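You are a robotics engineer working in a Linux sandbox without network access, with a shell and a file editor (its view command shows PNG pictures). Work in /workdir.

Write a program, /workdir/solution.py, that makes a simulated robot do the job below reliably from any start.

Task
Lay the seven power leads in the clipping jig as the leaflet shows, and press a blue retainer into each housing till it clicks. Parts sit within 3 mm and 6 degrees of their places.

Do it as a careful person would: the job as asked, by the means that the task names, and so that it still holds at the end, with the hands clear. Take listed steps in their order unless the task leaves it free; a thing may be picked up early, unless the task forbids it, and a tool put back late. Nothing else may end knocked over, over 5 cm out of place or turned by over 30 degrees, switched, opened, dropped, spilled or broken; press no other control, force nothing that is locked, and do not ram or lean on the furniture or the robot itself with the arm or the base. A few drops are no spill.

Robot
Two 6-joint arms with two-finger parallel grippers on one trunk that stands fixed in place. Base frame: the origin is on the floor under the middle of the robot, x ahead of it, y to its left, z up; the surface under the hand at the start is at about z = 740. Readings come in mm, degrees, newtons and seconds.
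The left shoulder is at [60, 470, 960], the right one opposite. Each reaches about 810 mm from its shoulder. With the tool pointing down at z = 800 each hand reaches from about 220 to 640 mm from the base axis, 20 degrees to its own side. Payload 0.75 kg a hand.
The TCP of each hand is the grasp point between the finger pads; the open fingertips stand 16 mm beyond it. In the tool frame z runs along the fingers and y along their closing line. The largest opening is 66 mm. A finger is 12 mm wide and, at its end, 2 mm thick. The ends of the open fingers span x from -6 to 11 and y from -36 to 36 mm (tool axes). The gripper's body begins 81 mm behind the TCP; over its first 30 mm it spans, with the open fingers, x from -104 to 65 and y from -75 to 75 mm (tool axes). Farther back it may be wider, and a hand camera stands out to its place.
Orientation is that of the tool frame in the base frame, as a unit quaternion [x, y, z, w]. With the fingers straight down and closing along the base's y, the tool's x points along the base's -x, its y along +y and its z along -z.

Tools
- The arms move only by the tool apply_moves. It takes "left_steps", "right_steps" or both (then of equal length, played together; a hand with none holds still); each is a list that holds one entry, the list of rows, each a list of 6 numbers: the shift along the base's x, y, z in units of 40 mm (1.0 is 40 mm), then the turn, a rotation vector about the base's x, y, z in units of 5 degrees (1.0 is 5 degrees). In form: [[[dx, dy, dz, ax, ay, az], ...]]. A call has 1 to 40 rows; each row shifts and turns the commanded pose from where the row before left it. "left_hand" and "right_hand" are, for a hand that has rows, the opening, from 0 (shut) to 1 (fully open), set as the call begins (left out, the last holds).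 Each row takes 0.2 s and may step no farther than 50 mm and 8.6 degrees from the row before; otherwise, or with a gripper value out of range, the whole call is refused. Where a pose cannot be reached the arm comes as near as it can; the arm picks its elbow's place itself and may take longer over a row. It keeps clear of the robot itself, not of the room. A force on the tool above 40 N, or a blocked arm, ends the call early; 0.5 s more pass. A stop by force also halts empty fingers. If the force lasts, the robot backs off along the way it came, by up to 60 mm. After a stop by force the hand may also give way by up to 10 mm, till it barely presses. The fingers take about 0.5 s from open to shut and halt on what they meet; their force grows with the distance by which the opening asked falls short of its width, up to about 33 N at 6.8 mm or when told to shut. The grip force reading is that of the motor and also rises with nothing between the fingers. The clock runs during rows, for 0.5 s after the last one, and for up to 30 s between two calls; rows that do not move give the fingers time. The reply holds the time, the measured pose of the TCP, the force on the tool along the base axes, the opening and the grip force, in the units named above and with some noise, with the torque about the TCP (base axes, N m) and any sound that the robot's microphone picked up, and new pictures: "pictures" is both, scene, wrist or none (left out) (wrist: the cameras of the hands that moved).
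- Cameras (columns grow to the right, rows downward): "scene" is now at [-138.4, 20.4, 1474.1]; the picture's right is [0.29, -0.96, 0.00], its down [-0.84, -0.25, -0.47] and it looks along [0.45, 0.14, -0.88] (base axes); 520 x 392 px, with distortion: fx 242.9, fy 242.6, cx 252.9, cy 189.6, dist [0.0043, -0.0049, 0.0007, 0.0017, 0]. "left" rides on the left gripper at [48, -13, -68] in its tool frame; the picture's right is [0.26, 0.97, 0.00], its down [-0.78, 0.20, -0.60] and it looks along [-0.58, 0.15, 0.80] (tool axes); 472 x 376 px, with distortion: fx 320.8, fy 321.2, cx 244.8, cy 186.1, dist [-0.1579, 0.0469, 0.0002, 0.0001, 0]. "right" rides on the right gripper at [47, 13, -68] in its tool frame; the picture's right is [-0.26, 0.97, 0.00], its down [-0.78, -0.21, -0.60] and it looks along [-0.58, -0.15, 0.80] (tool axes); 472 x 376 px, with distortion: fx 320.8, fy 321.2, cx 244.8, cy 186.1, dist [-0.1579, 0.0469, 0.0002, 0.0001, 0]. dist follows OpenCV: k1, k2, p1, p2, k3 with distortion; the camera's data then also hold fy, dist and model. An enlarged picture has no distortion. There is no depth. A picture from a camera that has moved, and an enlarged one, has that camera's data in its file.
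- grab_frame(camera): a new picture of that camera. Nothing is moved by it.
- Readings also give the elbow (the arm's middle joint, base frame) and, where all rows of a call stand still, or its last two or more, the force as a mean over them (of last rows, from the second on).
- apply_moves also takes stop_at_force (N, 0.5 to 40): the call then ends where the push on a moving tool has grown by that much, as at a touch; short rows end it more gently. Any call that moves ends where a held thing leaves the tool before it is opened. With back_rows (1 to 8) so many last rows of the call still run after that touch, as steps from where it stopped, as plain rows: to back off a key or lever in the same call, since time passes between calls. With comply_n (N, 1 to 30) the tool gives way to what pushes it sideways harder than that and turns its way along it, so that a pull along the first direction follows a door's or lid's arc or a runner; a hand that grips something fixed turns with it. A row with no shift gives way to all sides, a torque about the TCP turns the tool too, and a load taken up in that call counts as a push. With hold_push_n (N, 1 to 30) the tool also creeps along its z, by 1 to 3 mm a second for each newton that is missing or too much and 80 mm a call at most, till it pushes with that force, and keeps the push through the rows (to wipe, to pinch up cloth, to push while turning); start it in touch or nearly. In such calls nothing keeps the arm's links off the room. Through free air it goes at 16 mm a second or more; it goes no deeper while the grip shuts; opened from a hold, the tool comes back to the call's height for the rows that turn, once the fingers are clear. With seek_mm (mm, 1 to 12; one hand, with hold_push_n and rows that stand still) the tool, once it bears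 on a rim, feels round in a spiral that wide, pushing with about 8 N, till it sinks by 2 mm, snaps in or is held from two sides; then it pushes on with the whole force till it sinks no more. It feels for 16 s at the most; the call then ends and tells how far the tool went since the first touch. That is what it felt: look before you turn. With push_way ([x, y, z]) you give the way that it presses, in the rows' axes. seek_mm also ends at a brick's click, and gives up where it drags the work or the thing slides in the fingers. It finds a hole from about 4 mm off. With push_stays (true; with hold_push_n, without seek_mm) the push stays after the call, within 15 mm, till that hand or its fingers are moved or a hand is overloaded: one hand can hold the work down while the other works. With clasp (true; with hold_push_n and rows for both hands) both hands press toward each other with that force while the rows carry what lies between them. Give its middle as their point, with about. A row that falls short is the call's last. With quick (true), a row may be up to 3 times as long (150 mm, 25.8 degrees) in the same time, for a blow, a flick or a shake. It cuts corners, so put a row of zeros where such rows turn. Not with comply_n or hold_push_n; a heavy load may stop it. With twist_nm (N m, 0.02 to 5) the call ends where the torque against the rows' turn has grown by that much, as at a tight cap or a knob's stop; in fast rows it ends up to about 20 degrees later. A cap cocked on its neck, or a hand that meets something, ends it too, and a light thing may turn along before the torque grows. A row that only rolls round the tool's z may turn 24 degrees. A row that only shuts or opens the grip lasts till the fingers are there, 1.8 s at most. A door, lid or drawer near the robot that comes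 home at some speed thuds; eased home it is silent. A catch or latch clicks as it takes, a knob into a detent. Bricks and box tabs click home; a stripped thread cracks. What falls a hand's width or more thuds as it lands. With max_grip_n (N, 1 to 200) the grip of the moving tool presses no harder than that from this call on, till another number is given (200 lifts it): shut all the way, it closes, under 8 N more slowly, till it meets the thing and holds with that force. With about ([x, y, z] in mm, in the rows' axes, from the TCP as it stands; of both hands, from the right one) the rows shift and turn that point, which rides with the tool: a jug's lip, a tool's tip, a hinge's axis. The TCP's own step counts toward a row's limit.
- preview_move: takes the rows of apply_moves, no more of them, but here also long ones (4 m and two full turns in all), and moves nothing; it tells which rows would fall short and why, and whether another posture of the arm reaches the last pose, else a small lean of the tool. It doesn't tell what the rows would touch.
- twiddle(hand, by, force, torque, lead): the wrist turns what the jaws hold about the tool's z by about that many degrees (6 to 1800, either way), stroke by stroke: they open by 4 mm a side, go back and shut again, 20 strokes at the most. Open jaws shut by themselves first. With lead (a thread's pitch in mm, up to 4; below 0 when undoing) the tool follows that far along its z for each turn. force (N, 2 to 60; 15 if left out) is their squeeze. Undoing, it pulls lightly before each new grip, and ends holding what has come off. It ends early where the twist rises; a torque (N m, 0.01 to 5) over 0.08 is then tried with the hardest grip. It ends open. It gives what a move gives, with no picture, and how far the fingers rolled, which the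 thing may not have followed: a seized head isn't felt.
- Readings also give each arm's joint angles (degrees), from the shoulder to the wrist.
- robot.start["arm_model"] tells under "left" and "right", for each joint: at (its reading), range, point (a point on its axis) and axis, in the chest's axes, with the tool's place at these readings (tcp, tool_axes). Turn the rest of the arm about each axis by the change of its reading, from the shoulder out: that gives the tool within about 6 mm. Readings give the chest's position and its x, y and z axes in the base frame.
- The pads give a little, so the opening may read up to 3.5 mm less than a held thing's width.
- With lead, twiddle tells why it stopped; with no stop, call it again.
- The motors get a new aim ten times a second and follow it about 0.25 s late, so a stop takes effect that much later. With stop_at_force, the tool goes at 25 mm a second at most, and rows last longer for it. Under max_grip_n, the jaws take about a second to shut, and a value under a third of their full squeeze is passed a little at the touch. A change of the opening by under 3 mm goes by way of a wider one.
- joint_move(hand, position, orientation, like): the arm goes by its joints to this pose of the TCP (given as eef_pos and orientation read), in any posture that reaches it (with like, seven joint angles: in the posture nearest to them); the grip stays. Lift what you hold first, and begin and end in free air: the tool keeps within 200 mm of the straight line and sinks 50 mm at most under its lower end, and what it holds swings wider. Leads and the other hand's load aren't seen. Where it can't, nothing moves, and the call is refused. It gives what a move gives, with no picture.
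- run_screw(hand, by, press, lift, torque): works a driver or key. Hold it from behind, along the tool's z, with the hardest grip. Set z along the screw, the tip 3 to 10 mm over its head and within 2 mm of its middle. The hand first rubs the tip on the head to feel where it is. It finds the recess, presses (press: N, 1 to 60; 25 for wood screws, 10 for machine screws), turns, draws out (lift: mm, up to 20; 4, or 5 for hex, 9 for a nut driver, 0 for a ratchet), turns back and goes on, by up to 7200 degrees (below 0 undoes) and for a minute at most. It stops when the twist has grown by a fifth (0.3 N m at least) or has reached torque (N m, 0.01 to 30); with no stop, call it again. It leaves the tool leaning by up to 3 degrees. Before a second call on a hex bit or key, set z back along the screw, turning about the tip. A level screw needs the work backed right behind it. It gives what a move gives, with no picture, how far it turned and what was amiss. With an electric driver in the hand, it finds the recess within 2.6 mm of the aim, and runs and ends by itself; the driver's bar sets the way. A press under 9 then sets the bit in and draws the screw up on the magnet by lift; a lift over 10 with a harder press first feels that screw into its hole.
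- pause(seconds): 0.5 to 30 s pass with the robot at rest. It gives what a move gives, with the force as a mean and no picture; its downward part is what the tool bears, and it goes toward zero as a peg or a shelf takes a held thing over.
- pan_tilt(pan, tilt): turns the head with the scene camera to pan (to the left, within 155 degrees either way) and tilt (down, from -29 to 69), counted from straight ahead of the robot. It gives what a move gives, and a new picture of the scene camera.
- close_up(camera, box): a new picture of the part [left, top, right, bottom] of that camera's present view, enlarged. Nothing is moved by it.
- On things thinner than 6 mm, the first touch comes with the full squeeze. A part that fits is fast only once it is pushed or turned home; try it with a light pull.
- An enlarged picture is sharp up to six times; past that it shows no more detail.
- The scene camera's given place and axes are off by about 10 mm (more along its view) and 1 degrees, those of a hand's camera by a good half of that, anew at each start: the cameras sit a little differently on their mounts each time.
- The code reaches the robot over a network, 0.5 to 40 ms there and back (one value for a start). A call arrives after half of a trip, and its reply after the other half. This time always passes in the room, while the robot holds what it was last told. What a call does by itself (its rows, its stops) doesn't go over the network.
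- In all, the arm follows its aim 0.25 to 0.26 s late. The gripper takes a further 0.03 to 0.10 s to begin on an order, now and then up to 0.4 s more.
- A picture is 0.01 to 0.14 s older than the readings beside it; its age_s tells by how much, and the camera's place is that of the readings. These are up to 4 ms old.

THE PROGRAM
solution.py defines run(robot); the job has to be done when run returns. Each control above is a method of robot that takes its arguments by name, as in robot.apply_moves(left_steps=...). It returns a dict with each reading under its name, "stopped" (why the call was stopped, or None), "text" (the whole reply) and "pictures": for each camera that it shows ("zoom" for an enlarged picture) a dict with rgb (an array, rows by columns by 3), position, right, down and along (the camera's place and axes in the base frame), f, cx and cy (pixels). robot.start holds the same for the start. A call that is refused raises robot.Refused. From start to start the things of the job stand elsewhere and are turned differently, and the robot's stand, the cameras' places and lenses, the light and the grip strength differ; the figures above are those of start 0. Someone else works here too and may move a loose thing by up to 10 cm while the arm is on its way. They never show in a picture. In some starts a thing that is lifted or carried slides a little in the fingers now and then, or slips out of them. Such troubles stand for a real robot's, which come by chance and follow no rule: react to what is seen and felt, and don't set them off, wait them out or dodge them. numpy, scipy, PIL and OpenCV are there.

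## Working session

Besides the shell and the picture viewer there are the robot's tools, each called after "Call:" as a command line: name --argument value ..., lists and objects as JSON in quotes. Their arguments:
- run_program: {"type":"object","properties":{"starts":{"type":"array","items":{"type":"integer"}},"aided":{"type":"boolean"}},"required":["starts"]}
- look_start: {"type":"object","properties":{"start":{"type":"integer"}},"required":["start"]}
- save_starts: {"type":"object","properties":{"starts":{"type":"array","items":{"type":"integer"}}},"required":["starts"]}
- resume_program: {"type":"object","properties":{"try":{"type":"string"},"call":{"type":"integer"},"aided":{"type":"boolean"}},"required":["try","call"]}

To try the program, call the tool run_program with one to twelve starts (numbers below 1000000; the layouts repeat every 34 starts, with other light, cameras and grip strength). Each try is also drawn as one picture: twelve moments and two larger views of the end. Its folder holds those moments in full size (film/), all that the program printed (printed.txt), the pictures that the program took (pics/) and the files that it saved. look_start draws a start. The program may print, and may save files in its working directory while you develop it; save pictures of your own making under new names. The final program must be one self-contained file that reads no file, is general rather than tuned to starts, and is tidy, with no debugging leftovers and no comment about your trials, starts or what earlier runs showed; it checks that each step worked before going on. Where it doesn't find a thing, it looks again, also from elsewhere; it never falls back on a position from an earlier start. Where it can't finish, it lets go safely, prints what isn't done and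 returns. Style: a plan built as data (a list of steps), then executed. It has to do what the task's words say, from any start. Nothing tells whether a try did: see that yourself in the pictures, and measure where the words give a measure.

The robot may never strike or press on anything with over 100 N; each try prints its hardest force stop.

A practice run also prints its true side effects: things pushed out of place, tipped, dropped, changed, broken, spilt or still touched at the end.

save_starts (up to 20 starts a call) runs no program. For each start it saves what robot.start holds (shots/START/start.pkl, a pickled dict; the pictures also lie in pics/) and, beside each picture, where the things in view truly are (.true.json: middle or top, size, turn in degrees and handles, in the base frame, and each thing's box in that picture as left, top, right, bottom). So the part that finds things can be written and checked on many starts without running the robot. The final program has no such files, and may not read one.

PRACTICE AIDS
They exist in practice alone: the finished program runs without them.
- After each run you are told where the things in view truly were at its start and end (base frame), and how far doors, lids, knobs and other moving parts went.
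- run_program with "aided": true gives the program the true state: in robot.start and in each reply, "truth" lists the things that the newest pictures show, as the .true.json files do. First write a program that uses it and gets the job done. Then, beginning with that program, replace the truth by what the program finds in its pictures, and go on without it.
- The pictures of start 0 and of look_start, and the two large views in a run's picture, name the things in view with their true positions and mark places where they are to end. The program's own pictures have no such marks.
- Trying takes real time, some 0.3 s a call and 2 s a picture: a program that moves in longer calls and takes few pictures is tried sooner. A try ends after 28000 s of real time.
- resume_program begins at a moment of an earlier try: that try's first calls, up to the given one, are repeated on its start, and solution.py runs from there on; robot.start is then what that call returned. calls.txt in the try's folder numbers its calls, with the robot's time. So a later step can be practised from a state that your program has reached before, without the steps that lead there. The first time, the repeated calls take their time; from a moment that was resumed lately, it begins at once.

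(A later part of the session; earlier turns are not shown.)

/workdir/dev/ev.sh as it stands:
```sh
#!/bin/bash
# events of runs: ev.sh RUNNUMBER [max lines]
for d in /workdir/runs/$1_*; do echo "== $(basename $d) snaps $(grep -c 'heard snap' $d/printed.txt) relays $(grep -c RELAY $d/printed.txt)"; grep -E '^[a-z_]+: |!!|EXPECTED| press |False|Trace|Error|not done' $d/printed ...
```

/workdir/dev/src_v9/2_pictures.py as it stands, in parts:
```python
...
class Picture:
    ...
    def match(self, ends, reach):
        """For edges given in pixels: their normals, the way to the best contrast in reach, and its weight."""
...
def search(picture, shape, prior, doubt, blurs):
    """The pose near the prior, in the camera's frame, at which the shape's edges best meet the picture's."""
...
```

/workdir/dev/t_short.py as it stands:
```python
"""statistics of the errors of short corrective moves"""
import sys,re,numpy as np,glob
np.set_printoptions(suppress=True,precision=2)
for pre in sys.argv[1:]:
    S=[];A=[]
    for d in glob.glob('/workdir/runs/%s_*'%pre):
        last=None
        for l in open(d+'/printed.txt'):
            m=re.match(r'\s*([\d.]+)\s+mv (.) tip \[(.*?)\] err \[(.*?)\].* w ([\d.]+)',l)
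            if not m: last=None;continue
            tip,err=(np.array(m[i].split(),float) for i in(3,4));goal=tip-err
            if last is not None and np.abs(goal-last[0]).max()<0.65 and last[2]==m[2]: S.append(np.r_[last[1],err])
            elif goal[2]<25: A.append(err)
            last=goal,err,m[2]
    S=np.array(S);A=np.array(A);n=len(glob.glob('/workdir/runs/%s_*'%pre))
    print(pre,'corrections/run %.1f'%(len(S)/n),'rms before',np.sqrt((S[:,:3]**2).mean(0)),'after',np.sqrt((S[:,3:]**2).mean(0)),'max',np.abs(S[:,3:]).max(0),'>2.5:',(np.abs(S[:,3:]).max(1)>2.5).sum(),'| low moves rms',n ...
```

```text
==================================================================================================================================================================================================================================================================================================================================================================================================================================================================================================================================================================================================================================================================================================================================================================================================================================================================================================================================================================================================================================================================================================================================================================================================================================================================================================================================================================================================================================================================================================================================================================================================================================================================================================================================================================================================================================================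======================================================================================================================================================================================================================================================================================================================================================================================================================================================================================================================================================================================================================================================================================================
 642.7 END [3, 3, 3, 3, 3, 3, 3] calls 579

start 89: the program ran to its end; ended at 589 s after 556 calls; force stops 0; side effects: none; picture: runs/035_start89/film.png
truly, at the start (base frame, mm): power lead middle [523.0, 240.0, 750.0], turned -83.0 degrees; power lead middle [336.0, 305.0, 750.0], turned -77.0 degrees; power lead middle [494.0, 364.0, 750.0], turned -51.0 degrees; power lead middle [538.0, -150.0, 750.0], turned -89.0 degrees; power lead middle [335.0, -220.0, 751.0], turned -60.0 degrees; power lead middle [493.0, -215.0, 750.0], turned -101.0 degrees; power lead middle [426.0, -280.0, 750.0], turned -107.0 degrees; power lead retainer middle [287.0, 136.0, 754.0], turned -80.0 degrees; power lead retainer middle [291.0, 97.0, 754.0], turned -85.0 degrees; power lead retainer middle [295.0, 57.0, 754.0], turned -81.0 degrees; power lead retainer middle [299.0, 17.0, 754.0], turned -84.0 degrees; power lead retainer middle [304.0, -23.0, 754.0], turned -81.0 degrees; power lead retainer middle [308.0, -63.0, 754.0], turned -82.0 degrees; power lead retainer middle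 [312.0, -101.0, 754.0], turned -90.0 degrees; retainer rest middle [299.0, 17.0, 745.0], turned -84.0 degrees
truly, at the end (base frame, mm): power lead middle [477.0, 85.0, 758.0], turned -90.0 degrees; power lead middle [476.0, 125.0, 758.0], turned -91.0 degrees; power lead middle [476.0, 165.0, 758.0], turned -90.0 degrees; power lead middle [476.0, -35.0, 758.0], turned -88.0 degrees; power lead middle [477.0, 45.0, 758.0], turned -90.0 degrees; power lead middle [476.0, -75.0, 758.0], turned -89.0 degrees; power lead middle [477.0, 5.0, 758.0], turned -90.0 degrees; power lead retainer middle [471.0, 165.0, 758.0], turned -90.0 degrees; power lead retainer middle [471.0, 125.0, 759.0], turned -91.0 degrees; power lead retainer middle [472.0, 85.0, 758.0], turned -90.0 degrees; power lead retainer middle [472.0, 45.0, 759.0], turned -90.0 degrees; power lead retainer middle [472.0, 5.0, 758.0], turned -90.0 degrees; power lead retainer middle [471.0, -35.0, 759.0], turned -88.0 degrees; power lead retainer middle [471.0, -75.0, 759.0], turned -89.0 degrees; orange lead small plug middle [351.0, 493.0, 746.0], turned -90.0 degrees; orange test lead middle [298.0, 511.0, 743.0]
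================================================================================================================================================================================================================================================================================================================================================================================================================================================================================================================================================================================================================================================================================================================================================================================================================================================================================================================================================================================================================================================================================================================================================================================================================================================================================================================================================================================================================================================================================================================================================================================================================================================================================================================================================================================================================================================================================================================================================================================================================================================================================================================================================================================================================================================================================================================================================================================================================================================================================================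========================================================
 589.0 END [3, 3, 3, 3, 3, 3, 3] calls 556

start 90: the program ran to its end; ended at 657 s after 597 calls; force stops 0; side effects: none; picture: runs/035_start90/film.png
truly, at the start (base frame, mm): power lead middle [408.0, 312.0, 750.0], turned -121.0 degrees; power lead middle [539.0, 347.0, 750.0], turned -114.0 degrees; power lead middle [521.0, 439.0, 750.0], turned -120.0 degrees; power lead middle [531.0, -67.0, 750.0], turned -105.0 degrees; power lead middle [373.0, -60.0, 750.0], turned -60.0 degrees; power lead middle [521.0, -124.0, 750.0], turned -107.0 degrees; power lead middle [358.0, -142.0, 750.0], turned -70.0 degrees; power lead retainer middle [275.0, 237.0, 754.0], turned -87.0 degrees; power lead retainer middle [275.0, 197.0, 754.0], turned -91.0 degrees; power lead retainer middle [275.0, 157.0, 754.0], turned -87.0 degrees; power lead retainer middle [274.0, 117.0, 754.0], turned -90.0 degrees; power lead retainer middle [274.0, 77.0, 754.0], turned -87.0 degrees; power lead retainer middle [274.0, 37.0, 754.0], turned -88.0 degrees; power lead retainer middle [274.0, -2.0, 754.0], turned -96.0 degrees; retainer rest middle [274.0, 117.0, 745.0], turned -90.0 degrees; leaflet middle [704.0, 118.0, 873.0], turned -91.0 degrees
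truly, at the end (base frame, mm): power lead middle [477.0, 185.0, 758.0], turned -90.0 degrees; power lead middle [477.0, 225.0, 758.0], turned -90.0 degrees; power lead middle [477.0, 265.0, 758.0], turned -90.0 degrees; power lead middle [477.0, 105.0, 758.0], turned -90.0 degrees; power lead middle [477.0, 145.0, 758.0], turned -90.0 degrees; power lead middle [477.0, 25.0, 758.0], turned -90.0 degrees; power lead middle [477.0, 65.0, 758.0], turned -90.0 degrees; power lead retainer middle [472.0, 145.0, 758.0], turned -90.0 degrees; power lead retainer middle [472.0, 105.0, 758.0], turned -90.0 degrees; power lead retainer middle [472.0, 65.0, 759.0], turned -90.0 degrees; power lead retainer middle [472.0, 25.0, 758.0], turned -90.0 degrees; pink lead small plug middle [351.0, 514.0, 746.0], turned -90.0 degrees; pink test lead middle [298.0, 532.0, 743.0]; pink lead large plug middle [400.0, 544.0, 747.0], turned -90.0 degrees; orange lead small plug middle [351.0, 593.0, 746.0], turned -90.0 degrees; orange test lead middle [298.0, 611.0, 743.0]
===============================================================================================================================================================================================================================================================================================================================================================================================================================================================================================================================================================================================================================================================================================================================================================================================================================================================================================================================================================================================================================================================================================================================================================================================================================================================================================================================================================================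=========================================================================================================================================================================================================================================================================================================================================================================================================================================================================================================================================================================================================================================================================================================================================================================================================================================================================================================================================================================================================================================================================================================================================================================
 657.2 END [3, 3, 3, 3, 3, 3, 3] calls 597

start 91: the program ran to its end; ended at 611 s after 551 calls; force stops 0; side effects: none; picture: runs/035_start91/film.png
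truly, at the start (base frame, mm): power lead middle [643.0, 227.0, 750.0], turned -75.0 degrees; power lead middle [585.0, 283.0, 750.0], turned -83.0 degrees; power lead middle [703.0, 336.0, 750.0], turned -114.0 degrees; power lead middle [475.0, -133.0, 750.0], turned -70.0 degrees; power lead middle [614.0, -194.0, 750.0], turned -92.0 degrees; power lead middle [595.0, -241.0, 750.0], turned -96.0 degrees; power lead middle [507.0, -277.0, 750.0], turned -89.0 degrees; power lead retainer middle [377.0, 288.0, 754.0], turned -89.0 degrees; power lead retainer middle [375.0, 249.0, 754.0], turned -94.0 degrees; power lead retainer middle [373.0, 208.0, 754.0], turned -90.0 degrees; power lead retainer middle [371.0, 169.0, 754.0], turned -93.0 degrees; power lead retainer middle [369.0, 129.0, 754.0], turned -90.0 degrees; power lead retainer middle [367.0, 89.0, 754.0], turned -91.0 degrees; power lead retainer middle [365.0, 50.0, 754.0], turned -99.0 degrees; retainer rest middle [371.0, 169.0, 745.0], turned -93.0 degrees; pink lead small plug middle [451.0, 414.0, 746.0], turned -90.0 degrees
truly, at the end (base frame, mm): power lead middle [577.0, 85.0, 758.0], turned -90.0 degrees; power lead middle [577.0, 125.0, 758.0], turned -90.0 degrees; power lead middle [577.0, 165.0, 758.0], turned -90.0 degrees; power lead middle [577.0, 45.0, 758.0], turned -90.0 degrees; power lead middle [576.0, 5.0, 759.0], turned -90.0 degrees; power lead middle [577.0, -75.0, 758.0], turned -90.0 degrees; power lead middle [577.0, -35.0, 758.0], turned -90.0 degrees; power lead retainer middle [572.0, 165.0, 759.0], turned -90.0 degrees; power lead retainer middle [572.0, 125.0, 758.0], turned -90.0 degrees; power lead retainer middle [572.0, 85.0, 759.0], turned -90.0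 degrees; power lead retainer middle [572.0, 45.0, 758.0], turned -90.0 degrees; power lead retainer middle [571.0, 5.0, 759.0], turned -91.0 degrees; power lead retainer middle [572.0, -35.0, 758.0], turned -90.0 degrees; power lead retainer middle [572.0, -75.0, 758.0], turned -90.0 degrees; orange test lead middle [398.0, 511.0, 743.0]; pink test lead middle [398.0, 432.0, 743.0]
==============================================================================================================================================================================================================================================================================================================================================================================================================================================================================================================================================================================================================================================================================================================================================================================================================================================================================================================================================================================================================================================================================================================================================================================================================================================================================================================================================================================================================================================================================================================================================================================================================================================================================================================================================================================================================================================================================================================================================================================================================================================================================================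==========================================================================================================================================================================================================================================================================================================================================================================================================================================================
 611.1 END [3, 3, 3, 3, 3, 3, 3] calls 551

start 92: the program ran to its end; ended at 681 s after 628 calls; force stops 0; side effects: none; picture: runs/035_start92/film.png
truly, at the start (base frame, mm): power lead middle [603.0, 333.0, 750.0], turned -101.0 degrees; power lead middle [591.0, 382.0, 750.0], turned -87.0 degrees; power lead middle [548.0, 449.0, 750.0], turned -78.0 degrees; power lead middle [534.0, -37.0, 750.0], turned -75.0 degrees; power lead middle [501.0, -93.0, 750.0], turned -92.0 degrees; power lead middle [642.0, -174.0, 750.0], turned -63.0 degrees; power lead middle [538.0, -146.0, 750.0], turned -93.0 degrees; power lead retainer middle [357.0, 377.0, 754.0], turned -74.0 degrees; power lead retainer middle [366.0, 339.0, 754.0], turned -78.0 degrees; power lead retainer middle [375.0, 299.0, 754.0], turned -74.0 degrees; power lead retainer middle [384.0, 261.0, 754.0], turned -77.0 degrees; power lead retainer middle [392.0, 221.0, 754.0], turned -74.0 degrees; power lead retainer middle [401.0, 183.0, 754.0], turned -75.0 degrees; power lead retainer middle [410.0, 145.0, 754.0], turned -83.0 degrees; pink lead small plug middle [451.0, 514.0, 746.0], turned -90.0 degrees; retainer rest middle [383.0, 261.0, 745.0], turned -77.0 degrees
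truly, at the end (base frame, mm): power lead middle [577.0, 185.0, 758.0], turned -90.0 degrees; power lead middle [576.0, 225.0, 758.0], turned -91.0 degrees; power lead middle [577.0, 265.0, 758.0], turned -90.0 degrees; power lead middle [576.0, 145.0, 758.0], turned -92.0 degrees; power lead middle [577.0, 105.0, 758.0], turned -91.0 degrees; power lead middle [577.0, 25.0, 758.0], turned -90.0 degrees; power lead middle [577.0, 65.0, 758.0], turned -90.0 degrees; power lead retainer middle [572.0, 145.0, 758.0], turned -92.0 degrees; power lead retainer middle [572.0, 105.0, 758.0], turned -91.0 degrees; power lead retainer middle [572.0, 65.0, 759.0], turned -90.0 degrees; power lead retainer middle [572.0, 25.0, 759.0], turned -90.0 degrees; pink test lead middle [398.0, 532.0, 743.0]; pink lead small plug middle [451.0, 514.0, 746.0], turned -90.0 degrees; orange test lead middle [398.0, 611.0, 743.0]; orange lead small plug middle [451.0, 593.0, 746.0], turned -90.0 degrees; pink lead large plug middle [500.0, 544.0, 747.0], turned -90.0 degrees
===============================================================================================================================================================================================================================================================================================================================================================================================================================================================================================================================================================================================================================================================================================================================================================================================================================================================================================================================================================================================================================================================================================================================================================================================================================================================================================================================================================================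=========================================================================================================================================================================================================================================================================================================================================================================================================================================================================================================================================================================================================================================================================================================================================================================================================================================================================================================================================================================================================================================================================================================================================================================
 681.2 END [3, 3, 3, 3, 3, 3, 3] calls 628

start 93: the program ran to its end; ended at 600 s after 554 calls; force stops 0; side effects: none; picture: runs/035_start93/film.png
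truly, at the start (base frame, mm): power lead middle [491.0, 225.0, 750.0], turned -98.0 degrees; power lead middle [365.0, 278.0, 750.0], turned -106.0 degrees; power lead middle [382.0, 381.0, 750.0], turned -66.0 degrees; power lead middle [470.0, -138.0, 750.0], turned -104.0 degrees; power lead middle [310.0, -169.0, 750.0], turned -74.0 degrees; power lead middle [423.0, -219.0, 750.0], turned -79.0 degrees; power lead middle [426.0, -273.0, 750.0], turned -75.0 degrees; power lead retainer middle [219.0, 128.0, 754.0], turned -78.0 degrees; power lead retainer middle [225.0, 89.0, 754.0], turned -83.0 degrees; power lead retainer middle [231.0, 49.0, 754.0], turned -79.0 degrees; power lead retainer middle [236.0, 10.0, 754.0], turned -82.0 degrees; power lead retainer middle [242.0, -30.0, 754.0], turned -79.0 degrees; power lead retainer middle [248.0, -69.0, 754.0], turned -80.0 degrees; power lead retainer middle [253.0, -108.0, 754.0], turned -88.0 degrees; retainer rest middle [236.0, 10.0, 745.0], turned -82.0 degrees; leaflet middle [687.0, 79.0, 873.0], turned -90.0 degrees
truly, at the end (base frame, mm): power lead middle [426.0, 85.0, 758.0], turned -92.0 degrees; power lead middle [427.0, 125.0, 758.0], turned -91.0 degrees; power lead middle [426.0, 165.0, 758.0], turned -90.0 degrees; power lead middle [426.0, 45.0, 758.0], turned -90.0 degrees; power lead middle [427.0, 5.0, 758.0], turned -90.0 degrees; power lead middle [427.0, -35.0, 758.0], turned -91.0 degrees; power lead middle [427.0, -75.0, 758.0], turned -90.0 degrees; power lead retainer middle [422.0, 5.0, 758.0], turned -90.0 degrees; power lead retainer middle [421.0, 165.0, 758.0], turned -90.0 degrees; power lead retainer middle [422.0, 125.0, 759.0], turned -91.0 degrees; power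 lead retainer middle [422.0, 85.0, 758.0], turned -92.0 degrees; power lead retainer middle [422.0, 45.0, 759.0], turned -90.0 degrees; power lead retainer middle [422.0, -35.0, 758.0], turned -91.0 degrees; power lead retainer middle [422.0, -75.0, 758.0], turned -90.0 degrees; orange lead small plug middle [301.0, 493.0, 746.0], turned -90.0 degrees; pink lead large plug middle [350.0, 444.0, 747.0], turned -90.0 degrees
====================================================================================================================================================================================================================================================================================================================================================================================================================================================================================================================================================================================================================================================================================================================================================================================================================================================================================================================================================================================================================================================================================================================================================================================================================================================================================================================================================================================================================================================================================================================================================================================================================================================================================================================================================================================================================================================================================================================================================================================================================================================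====================================================================================================================================================================================================================================================================================================================================================================================================================================================================================================
 600.0 END [3, 3, 3, 3, 3, 3, 3] calls 554

start 94: the program ran to its end; ended at 594 s after 539 calls; force stops 0; side effects: none; picture: runs/035_start94/film.png
truly, at the start (base frame, mm): power lead middle [585.0, 204.0, 750.0], turned -103.0 degrees; power lead middle [514.0, 269.0, 750.0], turned -76.0 degrees; power lead middle [638.0, 379.0, 750.0], turned -68.0 degrees; power lead middle [619.0, -117.0, 750.0], turned -88.0 degrees; power lead middle [487.0, -145.0, 750.0], turned -87.0 degrees; power lead middle [643.0, -205.0, 750.0], turned -61.0 degrees; power lead middle [510.0, -253.0, 750.0], turned -54.0 degrees; power lead retainer middle [369.0, 134.0, 754.0], turned -81.0 degrees; power lead retainer middle [373.0, 95.0, 754.0], turned -86.0 degrees; power lead retainer middle [376.0, 54.0, 754.0], turned -82.0 degrees; power lead retainer middle [379.0, 15.0, 754.0], turned -85.0 degrees; power lead retainer middle [383.0, -26.0, 754.0], turned -82.0 degrees; power lead retainer middle [386.0, -65.0, 754.0], turned -83.0 degrees; power lead retainer middle [390.0, -104.0, 754.0], turned -91.0 degrees; retainer rest middle [379.0, 15.0, 745.0], turned -85.0 degrees; pink lead small plug middle [451.0, 414.0, 746.0], turned -90.0 degrees
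truly, at the end (base frame, mm): power lead middle [577.0, 85.0, 758.0], turned -90.0 degrees; power lead middle [577.0, 125.0, 758.0], turned -90.0 degrees; power lead middle [577.0, 165.0, 758.0], turned -90.0 degrees; power lead middle [577.0, 45.0, 758.0], turned -90.0 degrees; power lead middle [577.0, -34.0, 758.0], turned -90.0 degrees; power lead middle [576.0, -75.0, 758.0], turned -88.0 degrees; power lead middle [577.0, 5.0, 758.0], turned -90.0 degrees; power lead retainer middle [572.0, 125.0, 758.0], turned -90.0 degrees; power lead retainer middle [572.0, 85.0, 759.0], turned -90.0 degrees; power lead retainer middle [572.0, 45.0, 758.0], turned -90.0 degrees; power lead retainer middle [572.0, 5.0, 758.0], turned -90.0 degrees; power lead retainer middle [572.0, -34.0, 758.0], turned -90.0 degrees; power lead retainer middle [571.0, -75.0, 759.0], turned -88.0 degrees; orange test lead middle [398.0, 511.0, 743.0]; pink test lead middle [398.0, 432.0, 743.0]; orange lead small plug middle [451.0, 493.0, 746.0], turned -90.0 degrees
=====================================================================================================================================================================================================================================================================================================================================================================================================================================================================================================================================================================================================================================================================================================================================================================================================================================================================================================================================================================================================================================================================================================================================================================================================================================================================================================================================================================================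===================================================================================================================================================================================================================================================================================================================================================================================================================================================================================================================================================================================================================================================================================================================================================================================================================================================================================================================================================================================================================================================================================================================================================================
 594.5 END [3, 3, 3, 3, 3, 3, 3] calls 539

start 53: the program ran to its end; ended at 603 s after 559 calls; force stops 0; side effects: none; picture: runs/035_start53/film.png
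truly, at the start (base frame, mm): power lead middle [544.0, 271.0, 750.0], turned -60.0 degrees; power lead middle [380.0, 273.0, 750.0], turned -64.0 degrees; power lead middle [435.0, 357.0, 750.0], turned -53.0 degrees; power lead middle [564.0, -124.0, 750.0], turned -79.0 degrees; power lead middle [416.0, -124.0, 750.0], turned -75.0 degrees; power lead middle [617.0, -225.0, 750.0], turned -93.0 degrees; power lead middle [370.0, -240.0, 750.0], turned -90.0 degrees; power lead retainer middle [291.0, 117.0, 754.0], turned -100.0 degrees; power lead retainer middle [282.0, 79.0, 754.0], turned -105.0 degrees; power lead retainer middle [272.0, 39.0, 754.0], turned -101.0 degrees; power lead retainer middle [263.0, 1.0, 754.0], turned -104.0 degrees; power lead retainer middle [253.0, -39.0, 754.0], turned -101.0 degrees; power lead retainer middle [244.0, -77.0, 754.0], turned -102.0 degrees; power lead retainer middle [235.0, -115.0, 754.0], turned -110.0 degrees; retainer rest middle [263.0, 1.0, 745.0], turned -104.0 degrees; pink lead small plug middle [351.0, 414.0, 746.0], turned -90.0 degrees
truly, at the end (base frame, mm): power lead middle [477.0, 85.0, 758.0], turned -90.0 degrees; power lead middle [477.0, 125.0, 758.0], turned -90.0 degrees; power lead middle [477.0, 165.0, 758.0], turned -90.0 degrees; power lead middle [477.0, 5.0, 758.0], turned -90.0 degrees; power lead middle [477.0, 45.0, 758.0], turned -90.0 degrees; power lead middle [477.0, -35.0, 758.0], turned -90.0 degrees; power lead middle [476.0, -75.0, 758.0], turned -87.0 degrees; power lead retainer middle [472.0, 165.0, 758.0], turned -90.0 degrees; power lead retainer middle [472.0, 5.0, 759.0], turned -90.0 degrees; power lead retainer middle [472.0, 125.0, 758.0], turned -90.0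 degrees; power lead retainer middle [472.0, 45.0, 758.0], turned -90.0 degrees; power lead retainer middle [472.0, 85.0, 758.0], turned -90.0 degrees; power lead retainer middle [472.0, -35.0, 758.0], turned -90.0 degrees; power lead retainer middle [471.0, -75.0, 759.0], turned -87.0 degrees; orange lead small plug middle [351.0, 493.0, 746.0], turned -90.0 degrees; orange test lead middle [298.0, 511.0, 743.0]
===============================================================================================================================================================================================================================================================================================================================================================================================================================================================================================================================================================================================================================================================================================================================================================================================================================================================================================================================================================================================================================================================================================================================================================================================================================================================================================================================================================================================================================================================================================================================================================================================================================================================================================================================================================================================================================================================================================================================================================================================================================================================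=========================================================================================================================================================================================================================================================================================================================================================================================================================================================================================
 603.3 END [3, 3, 3, 3, 3, 3, 3] calls 559
```

```bash
cd /workdir/dev; cp -r src src_v9; ./ev.sh 035 10; python3 t_short.py 030 034 035
```

```text
== 035_start112 snaps 7 relays 1
== 035_start114 snaps 7 relays 0
 294.4 examined 0 0 EXPECTED 1
lay: the lead does not sit in nest 0
== 035_start50 snaps 7 relays 0
== 035_start53 snaps 7 relays 0
 317.6 press -3 call 274
== 035_start58 snaps 7 relays 4
 387.0 examined -3 0 EXPECTED 1
lay: the lead does not sit in nest -3
== 035_start88 snaps 7 relays 3
== 035_start89 snaps 7 relays 0
== 035_start90 snaps 7 relays 3
 363.7    spotted [-233.78 -145.93    1.02    1.4    -1.96   -5.69] False
== 035_start91 snaps 7 relays 1
== 035_start92 snaps 7 relays 4
lay: something is in the left hand's way
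== 035_start93 snaps 7 relays 0
 503.7 press 2 call 456
== 035_start94 snaps 7 relays 1
030 corrections/run 16.8 rms before [0.99 1.14 1.44] after [0.86 0.99 1.39] max [3.7 4.5 8.7] >2.5: 15 | low moves rms [0.76 0.87 1.49]
034 corrections/run 12.6 rms before [1.17 1.13 1.72] after [0.95 1.06 1.78] max [3.8 4.3 9.5] >2.5: 18 | low moves rms [1.5  1.17 1.35]
035 corrections/run 12.0 rms before [1.04 1.19 1.59] after [0.9  0.95 1.57] max [3.4 3.8 8.2] >2.5: 10 | low moves rms [0.77 0.86 1.48]
```

```bash
cd /workdir/runs; show(){ n=$(grep -n "$2" $1/printed.txt | head -1 | cut -d: -f1); sed -n "$((n-$3)),$((n+$4))p" $1/printed.txt | cut -c1-190; echo; }; show 035_start92 '^lay: something' 7 0; show 035_start114 'EXPECTED 1' 14 0; show 035_start58 'EXPECTED 1' 14 0; grep -h 'approach' 035_start92/printed.txt | cut -c1-200 | head -12
```

```text
 226.9   mv l tip [ -82.8 -120.3   27.3] err [ 1.  -1.1  1.4] b [-1.   0.8 -0.6] F [-9. 11.  3.] w 32.3
 226.9    fit#87 call 191 hou sup 0.90/134 d [ 0.75  0.23 -0.52 -0.   -0.28 -0.08] chi 0.3
 226.9    fit#88 call 191 hou sup 0.92/134 d [-0.19 -0.04  0.19  0.12 -0.43  0.06] chi 0.9
 226.9    measured [ -83.65 -118.95    0.01    0.12   -0.43    0.42]
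 228.5   mv l tip [ -74.5 -121.5   16.8] err [ 2.4 -2.6  4.2] b [-0.4  0.1  0.1] F [-2.  2.  3.] w 32.3
 229.4   mv l tip [ -80.2 -115.2    4.6] err [-3.4  3.8 -7.5] b [ 0.8 -1.3  1.8] F [-5.  7.  2.] w 32.3
 231.3   mv l tip [ -73.9 -121.7   20.3] err [ 2.9 -2.8  8.2] b [-0.8  0.3  0.1] F [-2.  3. -3.] w 32.3
lay: something is in the left hand's way

 278.5   mv r tip [-28.3   1.1  18.5] err [1.  1.  6.6] b [-0.8 -0.2  1. ] F [-10. -10.  10.] w 21.0 held [-35.8   1.    5.1  -0.2  -0.3  -0.1]
 280.0   mv r tip [-28.8   0.3  20.2] err [ 1.2  0.3 -2.1] b [-0.8 -0.2  1. ] F [10. 12. -7.] w 21.0 held [-36.4   0.3   6.8   0.   -0.2   0.1]
 280.7   mv r tip [-29.5  -1.3  20.7] err [ 0.5 -1.3 -1.6] b [-0.1 -0.  -0.2] F [10. 13. -6.] w 21.0 held [-37.1  -1.4   7.4  -0.3  -0.   -0.1]
 281.4   mv r tip [-30.5  -0.6  22.2] err [-0.5 -0.6 -0.2] b [ 0.1 -0.8 -1.1] F [ 1. -0. -5.] w 21.0 held [-38.2  -0.7   8.9  -0.4   0.3   0.2]
 283.3   mv r tip [-29.2   0.5  15.3] err [0.6 0.4 3.4] b [-0.2 -1.1 -1.2] F [-4. -6.  4.] w 21.0 held [-36.7   0.5   1.9   0.1  -0.2  -0.1]
 284.7   mv r tip [-30.9  -0.4  20.2] err [-1.7 -0.4 -2.2] b [-0.2 -1.1 -1.2] F [ 5.  8. -7.] w 21.0 held [-38.5  -0.6   6.8  -0.6   0.1   0.3]
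 285.6   mv r tip [-28.6   2.1  25. ] err [0.6 2.1 2.6] b [-1.1 -1.3 -2.4] F [-1.  1. -4.] w 21.0 held [-36.2   2.1  11.6   0.1  -0.1   0. ]
 286.5   mv r tip [-29.2  -0.9  20.7] err [ 0.  -0.9 -1.6] b [-0.8 -0.1 -1. ] F [10. 14. -7.] w 21.0 held [-36.8  -0.9   7.4   0.1  -0.    0.1]
 287.6   mv r tip [-28.5   1.1  24.3] err [0.7 1.1 2. ] b [-0.8 -0.6 -1.8] F [ -8. -12.   3.] w 21.0 held [-36.    1.1  10.9   0.1  -0.1   0.2]
 289.2   mv r tip [-28.6   4.6  20.8] err [0.3 4.6 8.9] b [-0.3  0.  -0.8] F [-12. -13.  10.] w 21.0 held [-36.    4.6   7.3   0.5  -0.7   0.4]
 293.3   mv r tip [-54.2   2.1  49.1] err [ 0.9 -2.1 -1.8] b [-0.3  0.  -0.8] F [ 9. 13. -5.] w 35.8
 294.4    fit#124 call 239 jig sup 0.87/457 d [-0.35 -0.03  0.17 -0.05 -0.01  0.06] chi 1.4
 294.4    fit#125 call 240 hou sup 0.61/122 d [ 0.33 -1.14  0.03  0.06 -0.02 -0.99] chi 3.1
 294.4    fit#126 call 240 hou sup 0.62/126 d [ 0.13 -1.12  0.55  1.16 -2.55 -1.21] chi 1.5
 294.4 examined 0 0 EXPECTED 1

 369.4    fit#129 call 300 hou sup 0.92/92 d [ 0.02 -0.01 -0.   -0.14 -0.04  0.07] chi 0.1
 371.4   mv l tip [ -30.9 -121.    25.9] err [ 0.9 -1.   0.9] b [-0.7 -0.3  0.4] F [-8.  9.  4.] w 21.0 held [ -39.3 -121.    12.8    0.    -0.2   -0.2]
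 372.3   mv l tip [ -28.3 -118.2   21.3] err [ 0.5  1.9 -0.8] b [-0.2 -0.8  0.9] F [-9.  9.  4.] w 21.0 held [ -36.7 -118.1    8.2    0.1   -0.1   -0.1]
 373.1   mv l tip [ -28.5 -120.5   22.8] err [ 0.3 -0.5  0.7] b [0.1 0.2 0.5] F [-8. 11.  3.] w 21.0 held [ -36.8 -120.5    9.6    0.    -0.3   -0.2]
 374.4   mv l tip [ -27.4 -121.3   19.5] err [ 1.1 -1.3  7.9] b [ 0.2 -0.1  0.9] F [-16.  16.  11.] w 21.0 held [ -35.7 -121.3    6.4    0.1   -0.4   -0. ]
 375.7   mv l tip [ -29.2 -119.7   21.5] err [-0.   0.3 -0.6] b [ 0.2 -0.1  0.9] F [ 10. -13.  -6.] w 21.0 held [ -37.6 -119.6    8.4    0.3    0.1   -0.1]
 377.7   mv l tip [ -27.4 -121.1   19.1] err [ 1.5 -1.1  7.5] b [0.2 0.1 0.5] F [-9.  8.  9.] w 21.0 held [ -35.7 -121.1    6.    -0.2   -0.3    0.1]
 379.2   mv l tip [ -29.3 -118.9   20.3] err [-0.9  1.1 -1.8] b [0.2 0.1 0.5] F [ 10. -13.  -7.] w 21.0 held [ -37.8 -118.7    7.3    0.5    0.3   -0. ]
 379.9   mv l tip [ -28.7 -119.4   22.7] err [-0.3  0.6  0.6] b [-0.3  0.7 -0.4] F [ 1. -0. -4.] w 21.0 held [ -37.1 -119.3    9.6    0.4    0.1   -0.1]
 381.9   mv l tip [ -27.5 -121.6   19.9] err [ 0.6 -1.6  8.3] b [-0.4  1.  -0.1] F [-14.  13.  12.] w 21.0 held [ -35.8 -121.5    6.8    0.1   -0.1    0.1]
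 385.9   mv l tip [ -55.4 -122.4   51. ] err [0.5 0.1 0.9] b [-0.4  1.  -0.1] F [  9. -11.  -6.] w 36.1
 387.0    fit#130 call 314 jig sup 0.76/299 d [-0.13  0.05  0.05 -0.01  0.01 -0.01] chi 0.5
 387.0    fit#131 call 315 hou sup 0.51/132 d [ 0.08 -1.68 -0.01  0.08  0.03 -2.45] chi 4.9
 387.0    fit#132 call 315 hou sup 0.52/127 d [ 1.06 -2.65  2.09 -1.51  1.46 -1.66] chi 3.2
 387.0 examined -3 0 EXPECTED 1

  42.4 approach left lead [-65. 301.  -8.   0.   0.  13.] cost 1.1 grasp [  0. -25.   0.] skew 0 end [-36. 120.   0.   0.   0.   0.]  stretch 402 473 call 46
  71.3 approach left lead [-21. 236.  -8.   0.   0.   2.] cost 0.0 grasp [  0. -25.   0.] skew 0 end [-36.  80.   0.   0.   0.   0.]  stretch 450 491 call 70
 100.6 approach left lead [ -9. 189.  -8.   0.   0. -13.] cost 0.0 grasp [  0. -25.   0.] skew 0 end [-36.  40.   0.   0.   0.   0.]  stretch 469 511 call 94
 130.9 approach right lead [ -79. -183.   -8.    0.    0.   15.] cost 42.6 grasp [  0. -45.   0.] skew 0 end [ -85. -120.    1.    3.    0.    1.] RELAY stretch 514 579 call 119
 159.1 approach left lead [ -85. -120.    0.    0.    0.    1.] cost 0.3 grasp [  0. -25.   0.] skew 0 end [-36.   0.   0.   0.   0.   0.]  stretch 583 534 call 138
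 189.2 approach right lead [-113. -238.   -8.    0.    0.   -2.] cost 42.5 grasp [  0. -45.   0.] skew 0 end [ -85. -120.    1.    3.    0.    1.] RELAY stretch 482 579 call 164
 216.9 approach left lead [ -85. -120.    0.    0.    0.    1.] cost 0.2 grasp [  0. -25.   0.] skew 0 end [-36. -40.   0.   0.   0.   0.]  stretch 583 559 call 183
 235.4 approach left lead [ -84. -119.    0.    0.    0.    0.] cost 3.0 grasp [  0. -35.   0.] skew 0 end [-36. -40.   0.   0.   0.   0.]  stretch 562 536 call 203
 266.3 approach right lead [ -75. -290.   -8.    0.    0.   -4.] cost 43.4 grasp [  0. -45.   0.] skew 0 end [ -85. -120.    1.    3.    0.    1.] RELAY stretch 471 579 call 229
 293.9 approach left lead [ -85. -120.    0.    0.    0.    1.] cost 3.0 grasp [  0. -35.   0.] skew 0 end [-36. -80.   0.   0.   0.   0.]  stretch 563 563 call 248
 326.6 approach right lead [  33. -323.   -8.    0.    0.   26.] cost 53.0 grasp [  0. -35.   0.] skew 0 end [ -85. -120.    1.    6.    0.    2.] RELAY stretch 533 584 call 277
 356.0 approach left lead [ -85. -120.    0.    0.    0.    2.] cost 6.2 grasp [  0. -45.   0.] skew 0 end [ -36. -120.    0.    0.    0.    0.]  stretch 550 575 call 296
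```

```bash
cd /workdir/dev; cat > t_lower.py <<'EOF'
"""statistics of the descents into the nests"""
import sys,re,numpy as np,glob,collections
np.set_printoptions(suppress=True,precision=1)
for pre in sys.argv[1:]:
    C=collections.Counter();out=[]
    for d in sorted(glob.glob('/workdir/runs/%s_*'%pre)):
        on=False
        for l in open(d+'/printed.txt'):
            m=re.search(r'approach (\w+) lead .* end \[(.*?)\] (RELAY)? ?stretch \d+ (\d+)',l)
            if m: on=not m[3];end=np.array(m[2].split(),float);tries=[];side=m[1];st=m[4];continue
            if not on: continue
            m=re.match(r'\s*([\d.]+)\s+mv (.) tip \[(.*?)\] err \[(.*?)\].* held \[(.*?)\]',l)
            if m:
                err,held=(np.array(m[i].split(),float) for i in(4,5))
                if held[2]-err[2]-end[2]<0 and abs(held[0]+36)<6: tries.append(held[:3]-end[:3])
            if 'examined' in l and tries:
                on=False;C[len(tries),'EXPECTED' in l]+=1
                if len(tries)>1 or 'EXPECTED' in l: out.append((d[-8:],side[0],st,int(end[3]),*tries,'BAD'*('EXPECTED' in l)))
    print(pre,sorted(C.items()))
    for o in out: print('   ',*o)
EOF
python3 t_lower.py 029 030 034 035
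```

```text
029 [((1, False), 74), ((2, False), 7), ((3, False), 3)]
    start110 l 573 0 [ 0.  -1.7  6.8] [ 0.2 -1.1  6. ] [-0.3 -0.2  0.3] 
    start110 l 576 0 [ 0.4 -1.   5.8] [ 0.5 -0.8  5.3] [ 0.5 -1.6  6.5] 
    _start73 l 489 0 [ 0.4 -1.2  5.5] [-0.8  0.4 -0. ] 
    _start73 r 575 3 [0.5 0.8 4. ] [ 0.4  0.2 -0.2] 
    _start75 r 568 0 [0.4 0.7 5.6] [0.  0.2 0. ] 
    _start83 r 576 3 [0.  1.9 5.2] [-0.8  0.1 -0.2] 
    _start84 l 480 0 [ 0.5 -0.8  5.3] [-0.6 -0.1  0.1] 
    _start86 r 513 0 [0.6 3.7 7. ] [-0.2  3.   7.2] [0.1 0.4 1.9] 
    _start86 r 581 0 [-0.9 -0.2  1.9] [-0.5  0.6  0. ] 
    _start87 r 581 0 [0.1 1.4 5.9] [-0.1  0.3  0. ] 
030 [((1, False), 69), ((2, False), 8), ((3, False), 7), ((3, True), 1)]
    start102 l 584 0 [ 0.8 -0.2  2.2] [ 0.3 -0.3  3.2] [-0.4  0.5  0.5] 
    start104 l 502 0 [ 0.2 -0.1  1.9] [ 0.4 -3.7  6.7] [ 0.3 -0.1  2.1] 
    start106 l 504 0 [ 0.5 -0.6  5.4] [-0.5  0.3  0.3] 
    start106 l 530 0 [ 0.3 -1.3  6.1] [ 0.5 -1.6  6.4] [ 0.  -0.6  0.1] 
    start106 r 575 3 [0.3 1.7 5.2] [0.4 1.3 4.8] [-0.8 -0.2 -0.6] 
    start107 r 576 3 [0.7 0.5 3.5] [-0.5 -0.2  0. ] 
    start108 r 581 0 [0.3 0.7 5.5] [0.2 1.6 5.9] [0.2 1.9 6.5] 
    start109 r 539 0 [0.4 1.9 6.2] [ 0.1  0.6 -0.1] 
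    start111 l 522 0 [ 0.4 -2.6  7. ] [-0.9 -0.3  0.1] 
    start112 l 567 0 [ 0.4 -0.7  4.9] [-0.8  0.3  0.1] 
    start112 r 573 9 [-0.1  0.2  1.6] [-0.3 -0.1  1.2] [0.  0.3 2. ] BAD
    start112 r 572 9 [0.5 0.2 1.2] [-1.  -0.1  1.9] [0.3 0.1 1.5] 
    start113 l 524 0 [ 0.4 -0.5  5.5] [-0.1 -0.2  0.3] 
    start114 r 515 0 [0.4 1.4 5.3] [-1.2  0.3  2.3] [ 0.   0.4 -0.3] 
    start114 l 579 0 [ 0.2 -0.9  5.1] [-0.6  0.5  0. ] 
    start114 r 572 0 [0.5 0.6 4.9] [-0.5 -0.4  0.9] 
034 [((1, False), 70), ((2, False), 11), ((3, False), 3)]
    _start21 l 512 0 [ 0.5 -0.7  4.7] [ 0.9 -3.3  7. ] [ 0.5 -0.1 -0. ] 
    _start52 r 578 0 [-0.7  0.3  1.5] [-0.7 -0.1  0.6] 
    _start54 l 499 0 [ 0.  -0.7  5.4] [-0.3 -0.1  0.2] 
    _start54 l 554 0 [ 0.2 -0.7  5.6] [-1.1  0.6  0.4] 
    _start54 l 574 0 [ 0.6 -0.9  5.5] [-0.4  0.1  0.5] 
    _start55 r 582 0 [-0.5  1.   3.6] [-0.4  0.1  3.7] [1.4 0.2 2. ] 
    _start55 r 546 0 [0.1 0.6 5.1] [-0.7  0.4  0.1] 
    _start56 l 526 0 [-0.1 -1.1  6.1] [-0.2 -0.6  0.7] 
    _start57 r 576 0 [0.8 0.7 1.8] [0.  0.  0.1] 
    _start57 l 571 0 [ 0.4 -0.1  1.8] [-1.1 -0.1  1.9] [ 0.4 -0.9  4.4] 
    _start58 l 534 0 [ 0.6 -1.6  6.5] [ 0.2 -0.1  0.2] 
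    _start60 l 530 0 [ 0.5 -1.5  6.1] [-1.   0.5  0.4] 
    _start60 l 578 0 [ 0.2 -0.7  4.8] [-1.1  0.4 -0.2] 
    _start60 l 573 0 [ 0.2 -0.7  2. ] [ 0.1 -0.8 -0. ] 
035 [((1, False), 72), ((2, False), 10), ((3, False), 2), ((3, True), 2)]
    start114 r 571 0 [0.3 0.8 5.2] [-1.  -0.5  0.9] 
    start114 r 575 0 [0.2 1.  5.1] [-0.7  0.5  1.9] [0.  4.6 7.3] BAD
    _start50 r 576 3 [0.  0.7 3.6] [-0.7  0.2 -0.2] 
    _start53 l 451 0 [ 0.7 -1.3  6.4] [ 0.1  0.  -0. ] 
    _start53 l 508 0 [ 0.  -0.1  2.4] [-0.4 -0.5  0.2] 
    _start53 r 579 0 [0.3 0.4 2.4] [-1.   0.4  0.3] 
    _start53 r 575 0 [0.8 1.  5. ] [ 0.1  0.4 -0.3] 
    _start58 l 511 0 [ 0.8 -2.9  6.8] [-0.6  0.3 -0.1] 
    _start58 l 559 0 [ 0.7 -1.5  6.7] [ 0.7 -0.8  5.7] [-0.2  0.3  0.2] 
    _start58 l 576 0 [ 0.3 -1.3  6.4] [ 0.3 -1.1  6. ] [ 0.2 -1.5  6.8] BAD
    _start89 r 577 0 [0.4 1.4 6.2] [-0.8 -0.2  0.6] 
    _start91 l 558 0 [-1.  -2.6  6.9] [ 0.2 -0.4  1.7] [-0.6  0.5  0. ] 
    _start91 l 571 0 [ 0.7 -0.8  4.6] [-0.7  0.4  1. ] 
    _start94 l 552 0 [ 0.3 -1.   5.4] [-0.9  0.5  0.4] 
```

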